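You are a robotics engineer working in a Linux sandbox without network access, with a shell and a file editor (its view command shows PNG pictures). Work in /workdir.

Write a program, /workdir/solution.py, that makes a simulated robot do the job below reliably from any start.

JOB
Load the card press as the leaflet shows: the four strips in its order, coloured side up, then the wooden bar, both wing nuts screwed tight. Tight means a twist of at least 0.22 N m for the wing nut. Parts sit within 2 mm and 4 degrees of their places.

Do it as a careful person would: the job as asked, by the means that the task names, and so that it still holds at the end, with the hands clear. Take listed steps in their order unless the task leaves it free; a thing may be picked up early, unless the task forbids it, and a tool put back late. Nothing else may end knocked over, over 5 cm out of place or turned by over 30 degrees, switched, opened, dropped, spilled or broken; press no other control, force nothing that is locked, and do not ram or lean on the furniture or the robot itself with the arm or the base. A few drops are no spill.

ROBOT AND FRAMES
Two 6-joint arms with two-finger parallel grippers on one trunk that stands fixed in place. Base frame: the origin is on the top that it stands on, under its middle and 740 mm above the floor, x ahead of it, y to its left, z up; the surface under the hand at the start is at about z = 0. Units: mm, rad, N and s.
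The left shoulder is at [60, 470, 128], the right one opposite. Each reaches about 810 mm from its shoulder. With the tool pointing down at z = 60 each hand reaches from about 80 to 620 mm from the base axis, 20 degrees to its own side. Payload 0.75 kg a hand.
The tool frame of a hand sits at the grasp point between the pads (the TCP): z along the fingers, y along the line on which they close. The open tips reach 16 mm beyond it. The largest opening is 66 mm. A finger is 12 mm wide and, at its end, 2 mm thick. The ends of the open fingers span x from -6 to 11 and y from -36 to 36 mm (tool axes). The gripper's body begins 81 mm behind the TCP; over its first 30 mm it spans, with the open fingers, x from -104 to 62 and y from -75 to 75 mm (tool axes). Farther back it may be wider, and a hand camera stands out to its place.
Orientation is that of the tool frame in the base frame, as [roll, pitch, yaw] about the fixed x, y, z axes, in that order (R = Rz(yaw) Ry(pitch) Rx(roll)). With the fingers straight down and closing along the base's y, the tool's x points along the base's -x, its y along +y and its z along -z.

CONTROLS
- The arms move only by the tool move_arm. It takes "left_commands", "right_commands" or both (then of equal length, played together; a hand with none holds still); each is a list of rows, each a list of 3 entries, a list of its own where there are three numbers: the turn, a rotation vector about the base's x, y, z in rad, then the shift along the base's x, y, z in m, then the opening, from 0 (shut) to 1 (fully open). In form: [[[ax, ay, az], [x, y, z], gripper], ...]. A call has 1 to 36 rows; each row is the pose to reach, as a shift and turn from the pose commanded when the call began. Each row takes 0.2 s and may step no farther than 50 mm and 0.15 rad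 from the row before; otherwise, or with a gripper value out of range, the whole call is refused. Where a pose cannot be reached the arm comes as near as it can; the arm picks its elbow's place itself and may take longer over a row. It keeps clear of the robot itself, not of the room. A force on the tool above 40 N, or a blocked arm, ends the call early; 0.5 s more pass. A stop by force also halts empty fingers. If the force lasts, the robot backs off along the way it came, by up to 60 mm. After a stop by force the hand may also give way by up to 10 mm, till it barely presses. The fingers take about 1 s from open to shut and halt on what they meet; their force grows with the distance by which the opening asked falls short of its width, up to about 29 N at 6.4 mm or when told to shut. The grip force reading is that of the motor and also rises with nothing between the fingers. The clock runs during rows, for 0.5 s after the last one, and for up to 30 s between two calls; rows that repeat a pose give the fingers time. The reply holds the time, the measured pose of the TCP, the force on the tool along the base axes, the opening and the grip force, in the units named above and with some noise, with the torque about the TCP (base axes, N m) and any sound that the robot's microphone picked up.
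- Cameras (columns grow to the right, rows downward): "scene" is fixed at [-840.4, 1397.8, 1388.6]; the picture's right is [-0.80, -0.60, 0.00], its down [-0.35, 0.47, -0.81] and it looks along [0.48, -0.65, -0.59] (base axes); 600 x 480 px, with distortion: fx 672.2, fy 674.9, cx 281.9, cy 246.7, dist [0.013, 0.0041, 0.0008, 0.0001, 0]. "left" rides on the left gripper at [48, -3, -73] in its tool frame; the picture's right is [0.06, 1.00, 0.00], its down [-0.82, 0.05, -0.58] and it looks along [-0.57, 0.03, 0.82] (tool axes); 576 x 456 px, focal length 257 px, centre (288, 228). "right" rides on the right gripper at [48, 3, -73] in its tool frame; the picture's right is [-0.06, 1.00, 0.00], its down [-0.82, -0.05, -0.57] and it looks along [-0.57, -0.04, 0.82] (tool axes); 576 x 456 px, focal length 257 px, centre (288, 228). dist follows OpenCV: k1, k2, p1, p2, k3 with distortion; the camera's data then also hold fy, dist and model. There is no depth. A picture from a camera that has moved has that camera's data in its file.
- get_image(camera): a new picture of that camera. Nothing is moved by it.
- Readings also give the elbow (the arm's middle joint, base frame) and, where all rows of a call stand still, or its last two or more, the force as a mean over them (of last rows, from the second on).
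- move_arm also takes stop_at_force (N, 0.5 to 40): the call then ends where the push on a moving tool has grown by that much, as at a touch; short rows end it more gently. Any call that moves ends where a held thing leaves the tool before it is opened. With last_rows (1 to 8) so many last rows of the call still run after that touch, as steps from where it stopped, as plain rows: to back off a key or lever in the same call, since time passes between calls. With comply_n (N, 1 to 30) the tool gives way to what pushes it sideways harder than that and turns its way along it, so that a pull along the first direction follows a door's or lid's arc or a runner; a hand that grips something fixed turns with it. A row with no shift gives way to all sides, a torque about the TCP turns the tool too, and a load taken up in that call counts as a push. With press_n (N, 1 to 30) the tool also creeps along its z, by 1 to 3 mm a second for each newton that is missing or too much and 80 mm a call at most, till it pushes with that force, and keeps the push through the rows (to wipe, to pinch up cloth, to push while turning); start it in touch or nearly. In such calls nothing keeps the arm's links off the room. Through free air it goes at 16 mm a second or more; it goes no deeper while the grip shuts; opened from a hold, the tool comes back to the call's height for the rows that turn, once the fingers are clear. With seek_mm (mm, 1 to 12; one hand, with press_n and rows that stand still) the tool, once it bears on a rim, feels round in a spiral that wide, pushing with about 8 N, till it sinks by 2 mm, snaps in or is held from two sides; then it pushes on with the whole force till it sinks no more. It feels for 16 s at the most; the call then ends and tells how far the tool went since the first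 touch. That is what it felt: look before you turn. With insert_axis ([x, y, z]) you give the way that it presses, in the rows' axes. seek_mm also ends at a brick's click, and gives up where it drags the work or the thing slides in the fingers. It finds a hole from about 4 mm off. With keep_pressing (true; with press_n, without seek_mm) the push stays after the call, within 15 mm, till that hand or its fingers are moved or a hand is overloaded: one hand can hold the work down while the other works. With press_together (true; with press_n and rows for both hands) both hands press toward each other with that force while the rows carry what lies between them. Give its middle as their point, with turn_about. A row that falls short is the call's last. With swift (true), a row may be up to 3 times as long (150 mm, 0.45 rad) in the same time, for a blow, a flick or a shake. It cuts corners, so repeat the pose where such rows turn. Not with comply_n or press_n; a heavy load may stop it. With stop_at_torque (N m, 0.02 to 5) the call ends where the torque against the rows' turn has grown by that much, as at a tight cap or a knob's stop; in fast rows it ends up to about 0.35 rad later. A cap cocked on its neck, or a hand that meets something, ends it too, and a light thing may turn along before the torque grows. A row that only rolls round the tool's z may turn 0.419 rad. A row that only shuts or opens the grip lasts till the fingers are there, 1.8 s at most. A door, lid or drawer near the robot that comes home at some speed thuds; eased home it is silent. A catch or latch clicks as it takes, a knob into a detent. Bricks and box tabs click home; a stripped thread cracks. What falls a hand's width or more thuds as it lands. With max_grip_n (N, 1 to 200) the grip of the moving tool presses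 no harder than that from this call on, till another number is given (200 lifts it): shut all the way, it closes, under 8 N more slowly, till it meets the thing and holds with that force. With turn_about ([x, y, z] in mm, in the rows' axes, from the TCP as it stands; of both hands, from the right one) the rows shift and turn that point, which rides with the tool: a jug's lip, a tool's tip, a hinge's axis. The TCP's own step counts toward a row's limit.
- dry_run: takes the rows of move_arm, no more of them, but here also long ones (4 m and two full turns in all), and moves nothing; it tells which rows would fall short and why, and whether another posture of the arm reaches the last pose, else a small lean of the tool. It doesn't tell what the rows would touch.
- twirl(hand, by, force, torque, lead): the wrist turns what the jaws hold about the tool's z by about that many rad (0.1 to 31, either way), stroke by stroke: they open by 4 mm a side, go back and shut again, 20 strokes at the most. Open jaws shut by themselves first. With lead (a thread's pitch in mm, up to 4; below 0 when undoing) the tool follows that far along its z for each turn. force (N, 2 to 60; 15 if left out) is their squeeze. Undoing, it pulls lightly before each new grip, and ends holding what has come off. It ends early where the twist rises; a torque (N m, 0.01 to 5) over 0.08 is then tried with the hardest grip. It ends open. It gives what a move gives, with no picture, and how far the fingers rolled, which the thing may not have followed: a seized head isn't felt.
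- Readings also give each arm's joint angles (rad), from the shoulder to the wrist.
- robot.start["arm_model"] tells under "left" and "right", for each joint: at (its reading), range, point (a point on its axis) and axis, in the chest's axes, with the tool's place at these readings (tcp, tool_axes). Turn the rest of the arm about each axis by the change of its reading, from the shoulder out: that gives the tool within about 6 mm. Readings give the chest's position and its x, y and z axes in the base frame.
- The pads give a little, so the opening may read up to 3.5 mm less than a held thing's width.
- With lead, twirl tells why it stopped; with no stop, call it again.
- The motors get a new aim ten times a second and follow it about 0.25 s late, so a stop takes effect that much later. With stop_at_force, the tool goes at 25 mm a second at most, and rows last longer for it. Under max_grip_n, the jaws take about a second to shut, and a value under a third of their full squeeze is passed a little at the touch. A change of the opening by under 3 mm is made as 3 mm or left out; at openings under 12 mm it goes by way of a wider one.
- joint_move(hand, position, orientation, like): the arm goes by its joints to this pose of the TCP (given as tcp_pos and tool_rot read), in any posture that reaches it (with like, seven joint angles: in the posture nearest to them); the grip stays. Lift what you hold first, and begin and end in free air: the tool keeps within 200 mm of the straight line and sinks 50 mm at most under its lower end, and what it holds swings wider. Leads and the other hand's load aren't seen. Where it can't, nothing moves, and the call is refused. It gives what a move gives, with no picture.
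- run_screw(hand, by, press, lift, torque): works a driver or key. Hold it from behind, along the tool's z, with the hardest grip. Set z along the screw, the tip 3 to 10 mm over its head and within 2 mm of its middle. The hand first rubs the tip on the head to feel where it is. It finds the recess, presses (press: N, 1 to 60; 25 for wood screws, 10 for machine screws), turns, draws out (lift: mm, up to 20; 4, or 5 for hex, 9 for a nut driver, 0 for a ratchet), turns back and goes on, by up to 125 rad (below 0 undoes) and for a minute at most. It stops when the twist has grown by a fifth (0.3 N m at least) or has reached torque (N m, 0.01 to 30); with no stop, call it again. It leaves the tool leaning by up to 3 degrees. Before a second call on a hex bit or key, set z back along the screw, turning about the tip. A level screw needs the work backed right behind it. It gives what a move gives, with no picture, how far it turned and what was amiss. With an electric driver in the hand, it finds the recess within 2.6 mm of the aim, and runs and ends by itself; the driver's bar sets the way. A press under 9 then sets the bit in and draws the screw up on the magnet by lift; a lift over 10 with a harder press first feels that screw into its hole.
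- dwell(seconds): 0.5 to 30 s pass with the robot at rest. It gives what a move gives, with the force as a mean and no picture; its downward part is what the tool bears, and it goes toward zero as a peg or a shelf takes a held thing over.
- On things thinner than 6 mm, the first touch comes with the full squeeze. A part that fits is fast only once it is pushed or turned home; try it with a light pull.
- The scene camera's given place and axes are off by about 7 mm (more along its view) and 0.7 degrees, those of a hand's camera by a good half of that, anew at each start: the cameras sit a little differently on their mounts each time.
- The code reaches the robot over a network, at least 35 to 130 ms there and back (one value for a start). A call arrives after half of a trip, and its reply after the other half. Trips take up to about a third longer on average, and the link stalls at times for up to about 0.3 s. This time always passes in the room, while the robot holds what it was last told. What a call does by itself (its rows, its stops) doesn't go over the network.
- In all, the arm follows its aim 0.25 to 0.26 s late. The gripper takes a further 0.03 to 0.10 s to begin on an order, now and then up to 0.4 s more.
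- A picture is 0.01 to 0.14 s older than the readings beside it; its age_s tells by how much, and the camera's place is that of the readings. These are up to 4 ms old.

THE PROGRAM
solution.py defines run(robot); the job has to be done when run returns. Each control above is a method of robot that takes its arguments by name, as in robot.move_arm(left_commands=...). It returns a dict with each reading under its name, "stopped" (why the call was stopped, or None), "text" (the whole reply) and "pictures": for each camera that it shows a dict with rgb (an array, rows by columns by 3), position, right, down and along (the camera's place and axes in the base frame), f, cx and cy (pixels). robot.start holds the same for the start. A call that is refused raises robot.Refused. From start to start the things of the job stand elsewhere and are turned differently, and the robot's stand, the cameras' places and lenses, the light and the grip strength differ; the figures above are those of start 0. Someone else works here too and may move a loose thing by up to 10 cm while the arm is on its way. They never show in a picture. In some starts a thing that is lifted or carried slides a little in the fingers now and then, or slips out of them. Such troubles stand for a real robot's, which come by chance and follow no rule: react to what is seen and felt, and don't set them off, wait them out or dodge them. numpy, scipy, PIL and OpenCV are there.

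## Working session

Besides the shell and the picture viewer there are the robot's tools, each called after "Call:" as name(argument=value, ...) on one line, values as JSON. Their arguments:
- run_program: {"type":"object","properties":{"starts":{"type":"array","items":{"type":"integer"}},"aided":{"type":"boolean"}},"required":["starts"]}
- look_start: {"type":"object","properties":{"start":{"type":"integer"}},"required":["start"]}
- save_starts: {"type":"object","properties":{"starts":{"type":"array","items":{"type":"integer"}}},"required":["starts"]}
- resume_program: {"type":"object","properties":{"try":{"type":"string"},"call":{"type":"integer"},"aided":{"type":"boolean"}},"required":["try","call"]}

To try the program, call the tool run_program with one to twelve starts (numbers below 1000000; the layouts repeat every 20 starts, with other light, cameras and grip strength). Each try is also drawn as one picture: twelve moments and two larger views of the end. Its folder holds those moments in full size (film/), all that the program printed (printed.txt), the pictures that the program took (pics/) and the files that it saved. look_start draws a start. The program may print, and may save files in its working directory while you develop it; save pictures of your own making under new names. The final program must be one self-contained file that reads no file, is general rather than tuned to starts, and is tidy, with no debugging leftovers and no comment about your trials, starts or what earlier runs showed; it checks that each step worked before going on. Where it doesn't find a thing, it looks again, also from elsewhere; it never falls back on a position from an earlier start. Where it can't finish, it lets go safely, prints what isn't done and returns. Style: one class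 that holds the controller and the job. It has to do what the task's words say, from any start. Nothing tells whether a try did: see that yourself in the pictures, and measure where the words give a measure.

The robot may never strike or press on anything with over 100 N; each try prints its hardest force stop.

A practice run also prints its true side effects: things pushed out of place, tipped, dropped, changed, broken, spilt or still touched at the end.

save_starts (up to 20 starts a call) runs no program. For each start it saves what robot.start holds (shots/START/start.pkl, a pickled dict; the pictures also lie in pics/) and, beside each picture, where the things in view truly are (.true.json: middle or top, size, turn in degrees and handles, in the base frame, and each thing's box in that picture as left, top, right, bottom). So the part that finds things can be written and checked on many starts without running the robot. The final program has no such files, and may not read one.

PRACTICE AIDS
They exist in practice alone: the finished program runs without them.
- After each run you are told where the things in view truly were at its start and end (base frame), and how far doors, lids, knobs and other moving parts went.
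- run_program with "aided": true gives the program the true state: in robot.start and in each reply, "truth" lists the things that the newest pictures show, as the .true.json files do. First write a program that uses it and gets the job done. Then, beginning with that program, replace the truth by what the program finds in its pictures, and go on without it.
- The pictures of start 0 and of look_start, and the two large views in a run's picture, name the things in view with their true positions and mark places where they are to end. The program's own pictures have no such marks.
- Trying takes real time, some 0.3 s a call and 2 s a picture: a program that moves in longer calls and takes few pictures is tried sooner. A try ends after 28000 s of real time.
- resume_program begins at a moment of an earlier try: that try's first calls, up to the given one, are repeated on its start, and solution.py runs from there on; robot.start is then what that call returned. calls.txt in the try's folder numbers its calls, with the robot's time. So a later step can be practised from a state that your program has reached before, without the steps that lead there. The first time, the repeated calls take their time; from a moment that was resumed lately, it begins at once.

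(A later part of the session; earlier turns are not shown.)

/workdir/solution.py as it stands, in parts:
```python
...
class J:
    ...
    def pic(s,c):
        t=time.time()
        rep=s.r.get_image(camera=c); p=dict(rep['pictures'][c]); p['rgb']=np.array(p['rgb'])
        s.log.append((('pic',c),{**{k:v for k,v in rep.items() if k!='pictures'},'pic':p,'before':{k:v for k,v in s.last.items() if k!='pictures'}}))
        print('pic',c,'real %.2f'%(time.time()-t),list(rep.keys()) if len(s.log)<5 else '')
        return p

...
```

View /workdir/v/a.png

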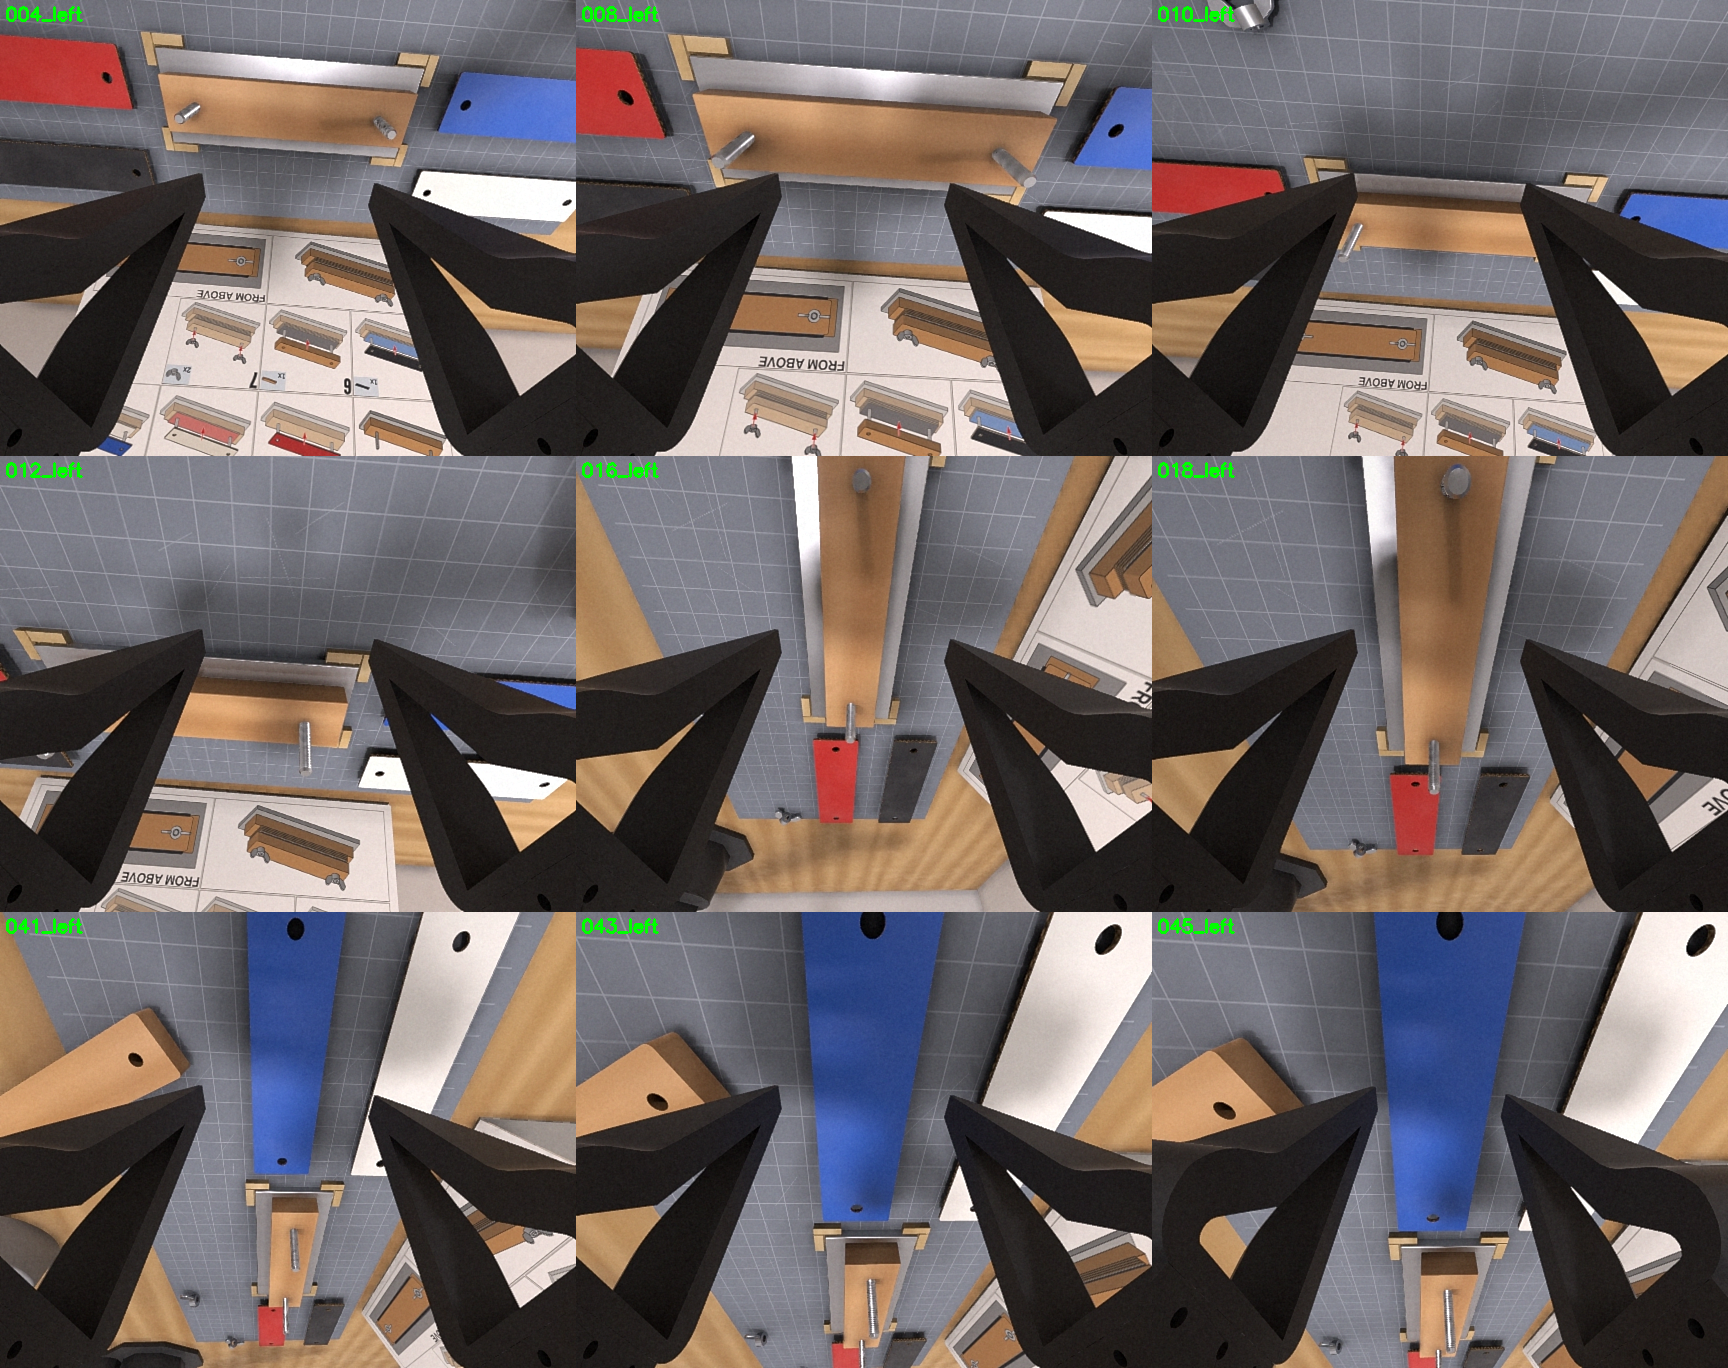

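View /workdir/v/b.png

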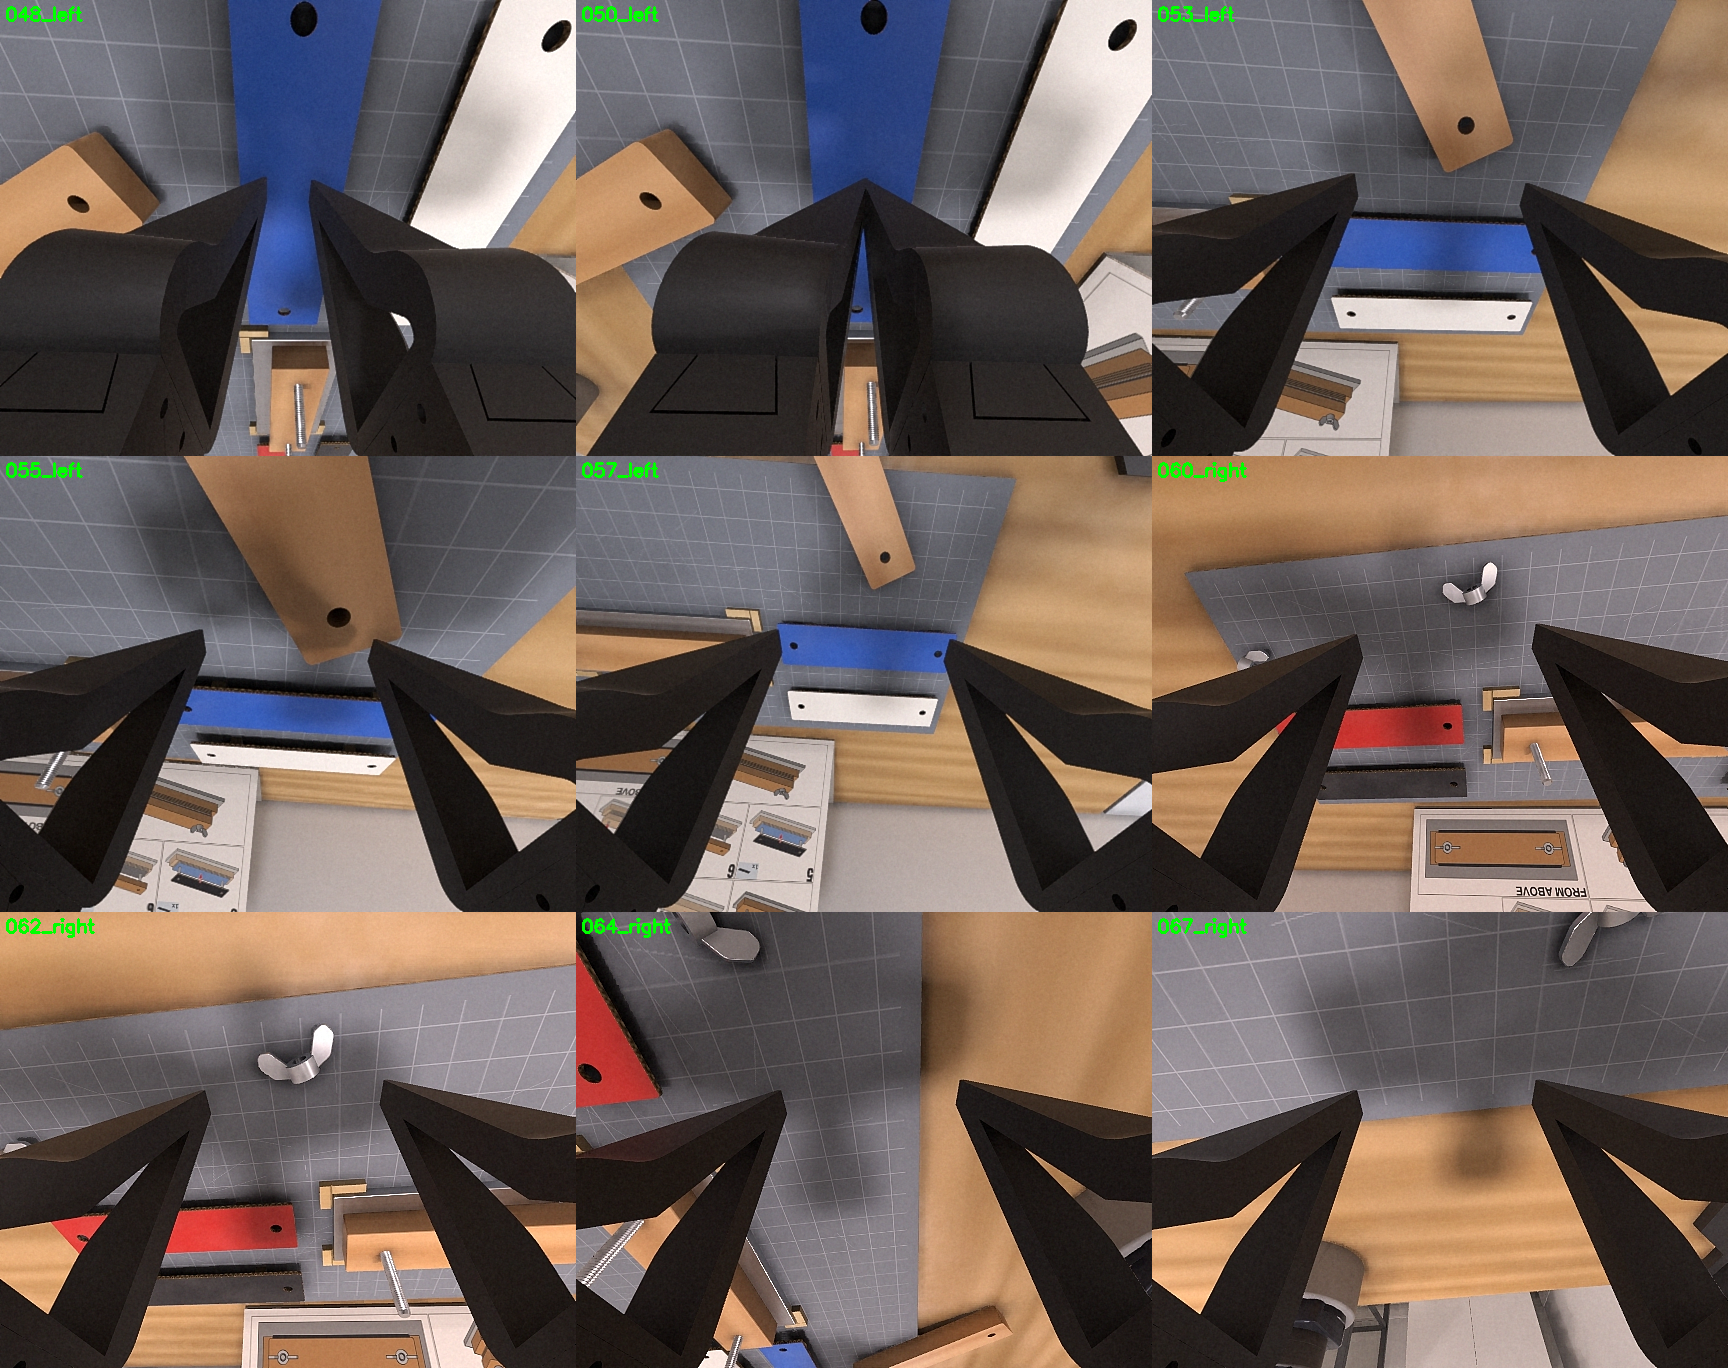

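```bash
cd /workdir; cat > g0.py <<'E'
import pickle,cv2,numpy as np,sys,time
from scipy.spatial.transform import Rotation as Rot
from scipy import ndimage as ndi, optimize as opt
F,CX,CY=256.9,287.5,227.5
def camR(p):
    R=np.array([p['right'],p['down'],p['along']]).T
    u,_,v=np.linalg.svd(R); return u@v
def ridges(rgb,s=1.0):
    g=np.log(rgb.astype(np.float32).mean(2)+12)
    d=lambda a,b: ndi.gaussian_filter(g,s,order=(b,a))
    gx,gy,gxx,gxy,gyy=d(1,0),d(0,1),d(2,0),d(1,1),d(0,2)
    h=np.hypot((gxx-gyy)/2,gxy); lam=(gxx+gyy)/2-h
    th=0.5*np.arctan2(2*gxy,gxx-gyy)+np.pi/2
    nx,ny=np.cos(th),np.sin(th)
    t=-(gx*nx+gy*ny)/np.minimum(lam,-1e-9)
    sm=cv2.GaussianBlur(rgb,(0,0),2).astype(np.float32)
    grey=(sm[...,0]-sm[...,2]<0.15*sm.mean(2))&(sm.max(2)-sm.min(2)<0.45*sm.max(2))&(sm.mean(2)>50)
    grey=cv2.erode(grey.astype(np.uint8),np.ones((5,5)))>0
    ok=(np.abs(t*nx)<=0.5)&(np.abs(t*ny)<=0.5)&(lam<-0.008)&grey
    v,u=np.nonzero(ok)
    th2=0.5*np.arctan2(cv2.GaussianBlur(2*gxy*h,(0,0),2),cv2.GaussianBlur((gxx-gyy)*h,(0,0),2))
    return np.c_[u+(t*nx)[ok],v+(t*ny)[ok]],np.c_[np.cos(th2[ok]),np.sin(th2[ok])],-lam[ok]
def rays(uv): return np.c_[(uv[:,0]-CX)/F,(uv[:,1]-CY)/F,np.ones(len(uv))]
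def proj(R,p,X):
    c=(np.asarray(X,float)-p)@R
    return np.stack([F*c[...,0]/c[...,2]+CX,F*c[...,1]/c[...,2]+CY],-1)
def top(rgb,R,p,z,x0,x1,y0,y1,res):
    X,Y=np.meshgrid(np.arange(x1,x0,-res),np.arange(y1,y0,-res),indexing='ij')
    W=np.stack([X,Y,X*0+z],-1); uv=proj(R,p,W).astype(np.float32); uv[((W-p)@R)[...,2]<1]=-5
    return cv2.remap(rgb,uv[...,0],uv[...,1],cv2.INTER_CUBIC)
def fit(pic,verbose=True):
    R=camR(pic); p=np.array(pic['position'],float); R0=R.copy(); p0=p.copy()
    uv,dr,w=ridges(pic['rgb']); r=rays(uv); D=np.c_[dr,0*dr[:,0]]
    W=r@R.T; k=(W[:,2]<-0.45*np.linalg.norm(W,axis=1)); X=p+W*((8-p[2])/W[:,2])[:,None]; k&=(X[:,0]<470)&(X[:,0]>160)
    uv,dr,w,r,D=uv[k],dr[k],w[k],r[k],D[k]; w=np.minimum(w,0.03)
    def ang(R):
        out=[]
        for a in (0,1):
            v=R[a]; t=v[None,:2]-r[:,:2]*v[2]; t/=np.linalg.norm(t,axis=1)[:,None]
            out.append(t[:,0]*dr[:,1]-t[:,1]*dr[:,0])
        return np.array(out)
    for sc in (0.15,0.07,0.04):
        a=ang(R); fam=np.abs(a).argmin(0); i=np.arange(len(fam))
        s=opt.least_squares(lambda x:ang(Rot.from_rotvec(x).as_matrix()@R)[fam,i],np.zeros(3),loss='arctan',f_scale=sc)
        R=Rot.from_rotvec(s.x).as_matrix()@R
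    a=ang(R); fam=np.abs(a).argmin(0); k=np.abs(a).min(0)<0.12
    uv,dr,w,r,fam=uv[k],dr[k],w[k],r[k],fam[k]; i=np.arange(len(fam))
    def coord(R):
        W=r@R.T; return (W[:,:2]/-W[:,2:])[i,1-fam]
    c=coord(R); hs=np.arange(0.6,1.5,0.004)*(p[2]-8)
    sc=np.array([[abs((w*np.exp(2j*np.pi*c*h/20))[fam==f].sum())/w[fam==f].sum() for f in (0,1)] for h in hs])
    h=hs[sc.sum(1).argmax()]
    ph=[np.angle((w*np.exp(2j*np.pi*c*h/20))[fam==f].sum())/2/np.pi*20 for f in (1,0)]
    q=np.array([-ph[0],-ph[1],h])
    def res(x):
        R2=Rot.from_rotvec(x[:3]).as_matrix()@R; c=coord(R2)*(q[2]+x[5])+(q+x[3:])[1-fam]
        return ((c+10)%20-10)*scale
    W=r@R.T; scale=F/(q[2]/-W[:,2])*(-W[:,2]/np.linalg.norm(W,axis=1))**0.5
    for fs in (3,1,0.5):
        s=opt.least_squares(res,np.zeros(6),loss='arctan',f_scale=fs,x_scale=[.01]*3+[1]*3); R=Rot.from_rotvec(s.x[:3]).as_matrix()@R; q=q+s.x[3:]
    e=res(np.zeros(6))
    if verbose: print('n',len(e),'inl',(abs(e)<1).mean().round(2),'rms',e[abs(e)<1].std().round(2),'coh',sc.max(0).round(2),'h',q[2].round(1),'nom',(p0[2]-8).round(1),'rot',np.degrees(Rot.from_matrix(R@R0.T).as_rotvec()).round(2),'phase',((q[:2]-p0[:2])%20).round(1))
    return R,q
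if __name__=='__main__':
    log=pickle.load(open('runs/003_start12/log.pkl','rb'))
    pics=[e['pic'] for t,e in log if t[0]=='pic' and t[1]!='scene']
    out=[]
    for p in pics:
        t=time.time(); out.append(fit(p))
    print(time.time()-t)
    pickle.dump((pics,out),open('fit0.pkl','wb'))
E
python3 g0.py
```

```text
n 6022 inl 0.59 rms 0.29 coh [0.51 0.4 ] h 268.6 nom 265.9 rot [-1.32 -1.61  0.21] phase [5.5 7.8]
n 5924 inl 0.54 rms 0.28 coh [0.47 0.33] h 191.2 nom 189.7 rot [-1.39 -1.89  0.01] phase [3.4 9.9]
n 9436 inl 0.64 rms 0.21 coh [0.46 0.61] h 202.6 nom 200.0 rot [-1.62 -1.58 -0.13] phase [3.  9.9]
n 9169 inl 0.63 rms 0.22 coh [0.63 0.61] h 161.7 nom 159.5 rot [-1.54 -1.74 -0.21] phase [ 3.4 10.2]
n 7269 inl 0.59 rms 0.25 coh [0.6  0.48] h 203.9 nom 202.1 rot [-1.8  -1.81  0.  ] phase [ 5.5 12.9]
n 7221 inl 0.56 rms 0.24 coh [0.69 0.45] h 162.6 nom 160.6 rot [-1.76 -1.83 -0.11] phase [ 5.1 12.9]
n 6474 inl 0.58 rms 0.28 coh [0.74 0.57] h 185.4 nom 183.7 rot [-1.22 -2.21 -0.22] phase [ 7.1 13.9]
n 5754 inl 0.54 rms 0.25 coh [0.75 0.63] h 132.7 nom 130.6 rot [-1.21 -2.15 -0.36] phase [ 6.7 14.4]
n 4642 inl 0.53 rms 0.26 coh [0.71 0.66] h 125.5 nom 123.7 rot [-1.24 -2.14 -0.4 ] phase [ 6.8 14.1]
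n 4139 inl 0.32 rms 0.42 coh [0.63 0.57] h 129.9 nom 122.7 rot [-1.47 -5.18  0.13] phase [ 0.9 15.6]
n 4515 inl 0.46 rms 0.21 coh [0.57 0.52] h 126.0 nom 124.2 rot [-1.2  -2.17 -0.38] phase [ 6.8 14.1]
n 6831 inl 0.57 rms 0.22 coh [0.73 0.72] h 165.6 nom 164.4 rot [-1.23 -1.86 -0.41] phase [ 4.5 11.4]
n 5169 inl 0.64 rms 0.24 coh [0.73 0.74] h 103.7 nom 101.6 rot [-1.66 -0.98 -1.08] phase [ 1.5 10.5]
n 6191 inl 0.66 rms 0.28 coh [0.82 0.66] h 262.0 nom 261.9 rot [-1.17 -2.35 -0.14] phase [ 3.5 11.2]
n 6557 inl 0.55 rms 0.26 coh [0.51 0.39] h 202.2 nom 196.9 rot [-1.63  2.62 -2.04] phase [19.3  7.4]
n 5948 inl 0.54 rms 0.23 coh [0.56 0.64] h 142.2 nom 137.4 rot [-1.69  2.54 -2.17] phase [19.5  8.3]
n 7175 inl 0.49 rms 0.23 coh [0.61 0.62] h 133.3 nom 128.7 rot [-2.17  1.93 -2.25] phase [17.4 11.2]
n 7568 inl 0.49 rms 0.22 coh [0.67 0.66] h 128.5 nom 126.6 rot [-1.57  1.32 -2.24] phase [14.7  9.4]
0.533233642578125
```

```bash
cd /workdir; cat > g1.py <<'E'
from g0 import *
pics,out=pickle.load(open('fit0.pkl','rb'))
ims=[]
for i in (0,13,14):
    R,q=out[i]; p0=np.array(pics[i]['position'])
    off=np.array([-1.,-15.])  # grid origin guess
    p=np.r_[q[:2]+off,q[2]+8]; p[:2]+=np.round((p0[:2]-p[:2])/20)*20
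    print(p-p0)
    im=top(pics[i]['rgb'],R,p,8,140,500,-400,400,0.5)[:,:,::-1].copy()
    for x in range(150,500,50):
        cv2.putText(im,str(x),(0,int((500-x)*2)),0,0.5,(0,255,0),1); cv2.line(im,(0,int((500-x)*2)),(40,int((500-x)*2)),(0,255,0))
    for y in range(-350,400,50):
        cv2.putText(im,str(y),(int((400-y)*2),30),0,0.5,(0,255,0),1); cv2.line(im,(int((400-y)*2),0),(int((400-y)*2),15),(0,255,0))
    P=lambda x,y:(int((400-y)*2),int((500-x)*2))
    cv2.rectangle(im,P(169,-355),P(469,345),(255,0,255),1)
    cv2.rectangle(im,P(299,-120),P(379,110),(255,0,255),1)
    ims.append(im)
cv2.imwrite('v/a.png',np.vstack(ims))
E
python3 g1.py
```

```text
[ 4.53284039 -7.18684572  2.74141197]
[ 2.50624292 -3.76083303  0.0885134 ]
[-1.74567135 -7.64613133  5.31595081]
```

View /workdir/v/a.png

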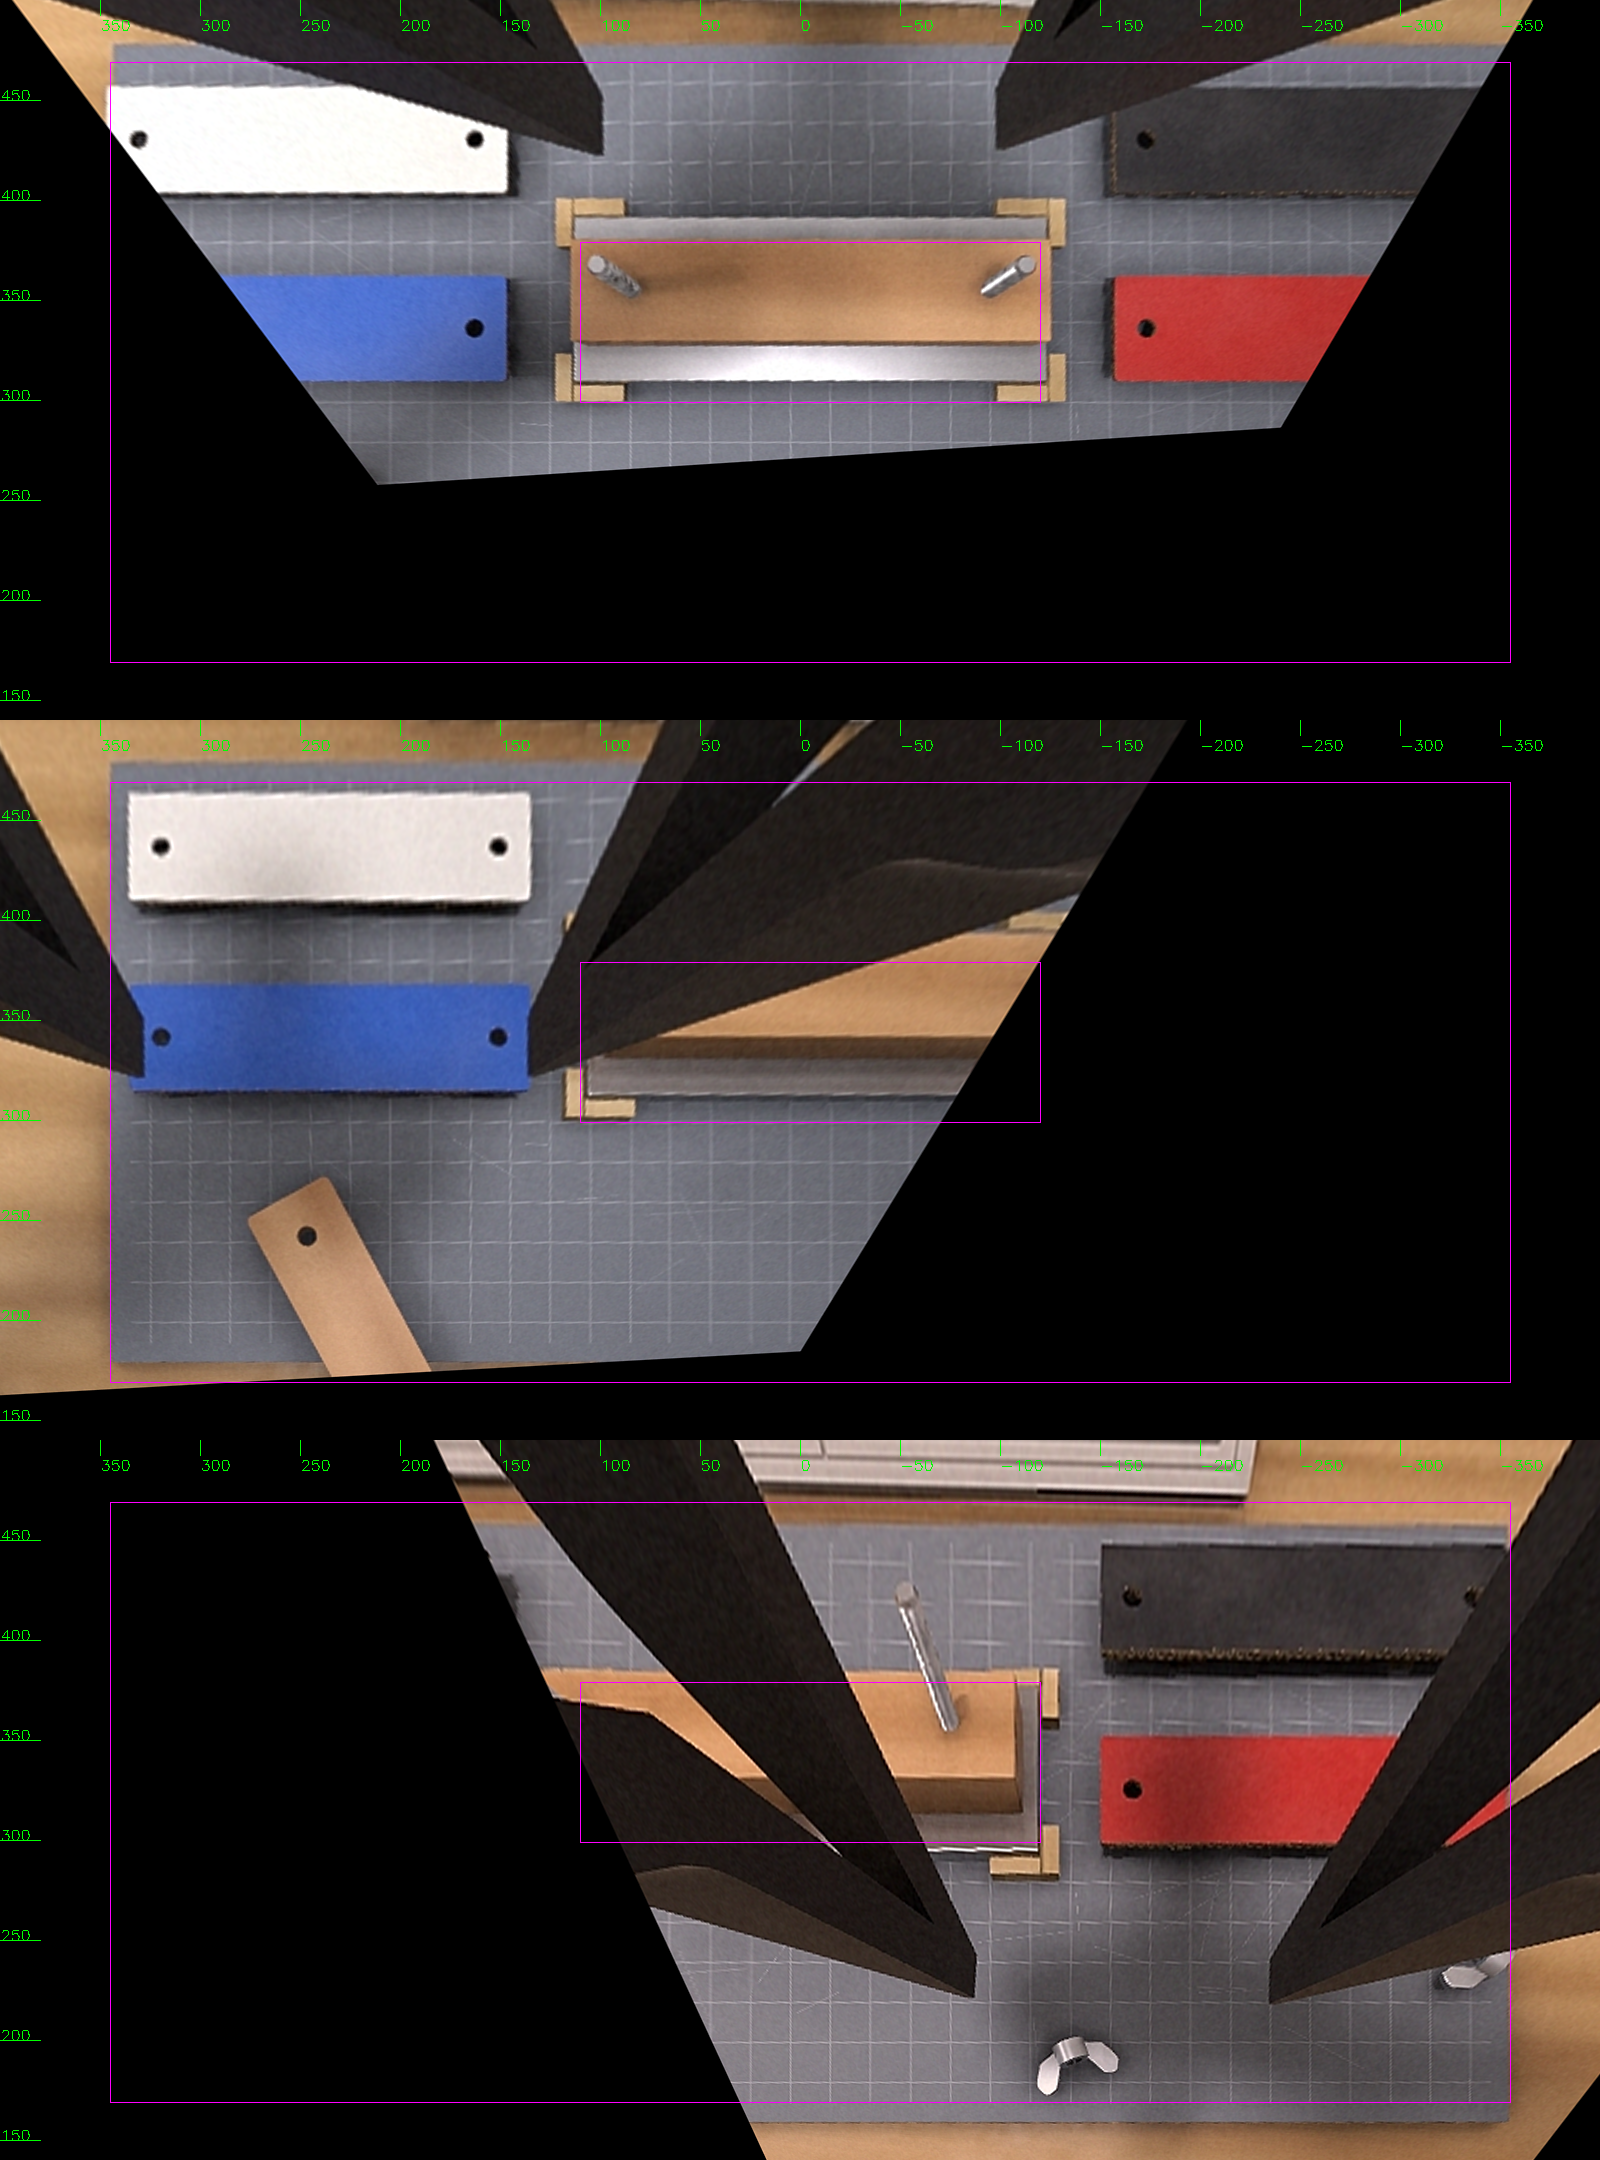

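```bash
cd /workdir; cat > g2.py <<'E'
from g0 import *
pics,out=pickle.load(open('fit0.pkl','rb'))
def pose(i):
    R,q=out[i]; p0=np.array(pics[i]['position'])+([-5,-5,0] if i<14 else [6,-6,0])
    p=np.r_[q[:2]+[9,5],q[2]+8]; p[:2]+=np.round((p0[:2]-p[:2])/20)*20
    return R,p
def box(c,sx,sy,z0,z1):
    L=[]
    k=[(-1,-1),(1,-1),(1,1),(-1,1)]
    for a in range(4):
        A=np.array(k[a])*[sx/2,sy/2]+c; B=np.array(k[(a+1)%4])*[sx/2,sy/2]+c
        L+=[(np.r_[A,z0],np.r_[B,z0]),(np.r_[A,z1],np.r_[B,z1]),(np.r_[A,z0],np.r_[A,z1])]
    return L
def circ(c,r,z):
    a=np.linspace(0,2*np.pi,17); P=np.c_[c[0]+r*np.cos(a),c[1]+r*np.sin(a),a*0+z]
    return list(zip(P[:-1],P[1:]))
if __name__=='__main__':
    for i in range(len(pics)):
        R,p=pose(i); print(i,(p-pics[i]['position']).round(1))
    C=np.array([339,-5.])
    L=box(C,80,230,8,14)+box(C,42,200,14,32)
    for s in(-1,1): L+=circ(C+[0,80*s],4,32)+circ(C+[0,80*s],4,77)
    for c in ([324,235],[414,235],[324,-245],[414,-245]):
        c=np.array(c,float); L+=box(c,50,190,21,21)+circ(c+[0,80],4.5,21)+circ(c-[0,80],4.5,21)
    ims=[]
    for i,(x,y) in ((1,(90,20)),(3,(200,170)),(15,(290,230)),(7,(170,240))):
        R,p=pose(i); S=3
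        im=cv2.resize(pics[i]['rgb'][:,:,::-1],None,fx=S,fy=S,interpolation=cv2.INTER_CUBIC)
        for a,b in L:
            if min(((a-p)@R)[2],((b-p)@R)[2])<10: continue
            A,B=((proj(R,p,[a,b])+.5)*S-.5)*16
            cv2.line(im,tuple(A.astype(int)),tuple(B.astype(int)),(0,255,0),1,cv2.LINE_AA,4)
        ims.append(im[y*S:(y+200)*S,x*S:(x+280)*S])
    cv2.imwrite('v/a.png',np.vstack([np.hstack(ims[:2]),np.hstack(ims[2:])]))
E
python3 g2.py
```

```text
0 [-5.5 -7.2  2.7]
1 [-7.6 -5.1  1.5]
2 [-8.  -5.1  2.6]
3 [-7.6 -4.8  2.2]
4 [-5.5 -2.1  1.8]
5 [-5.9 -2.1  2. ]
6 [-3.9 -1.1  1.7]
7 [-4.3 -0.6  2.1]
8 [-4.2 -0.9  1.8]
9 [-10.1   0.6   7.2]
10 [-4.2 -0.9  1.8]
11 [-6.5 -3.6  1.2]
12 [-9.5 -4.5  2.1]
13 [-7.5 -3.8  0.1]
14 [ 8.3 -7.6  5.3]
15 [ 8.5 -6.7  4.8]
16 [ 6.4 -3.8  4.6]
17 [ 3.7 -5.6  1.9]
```

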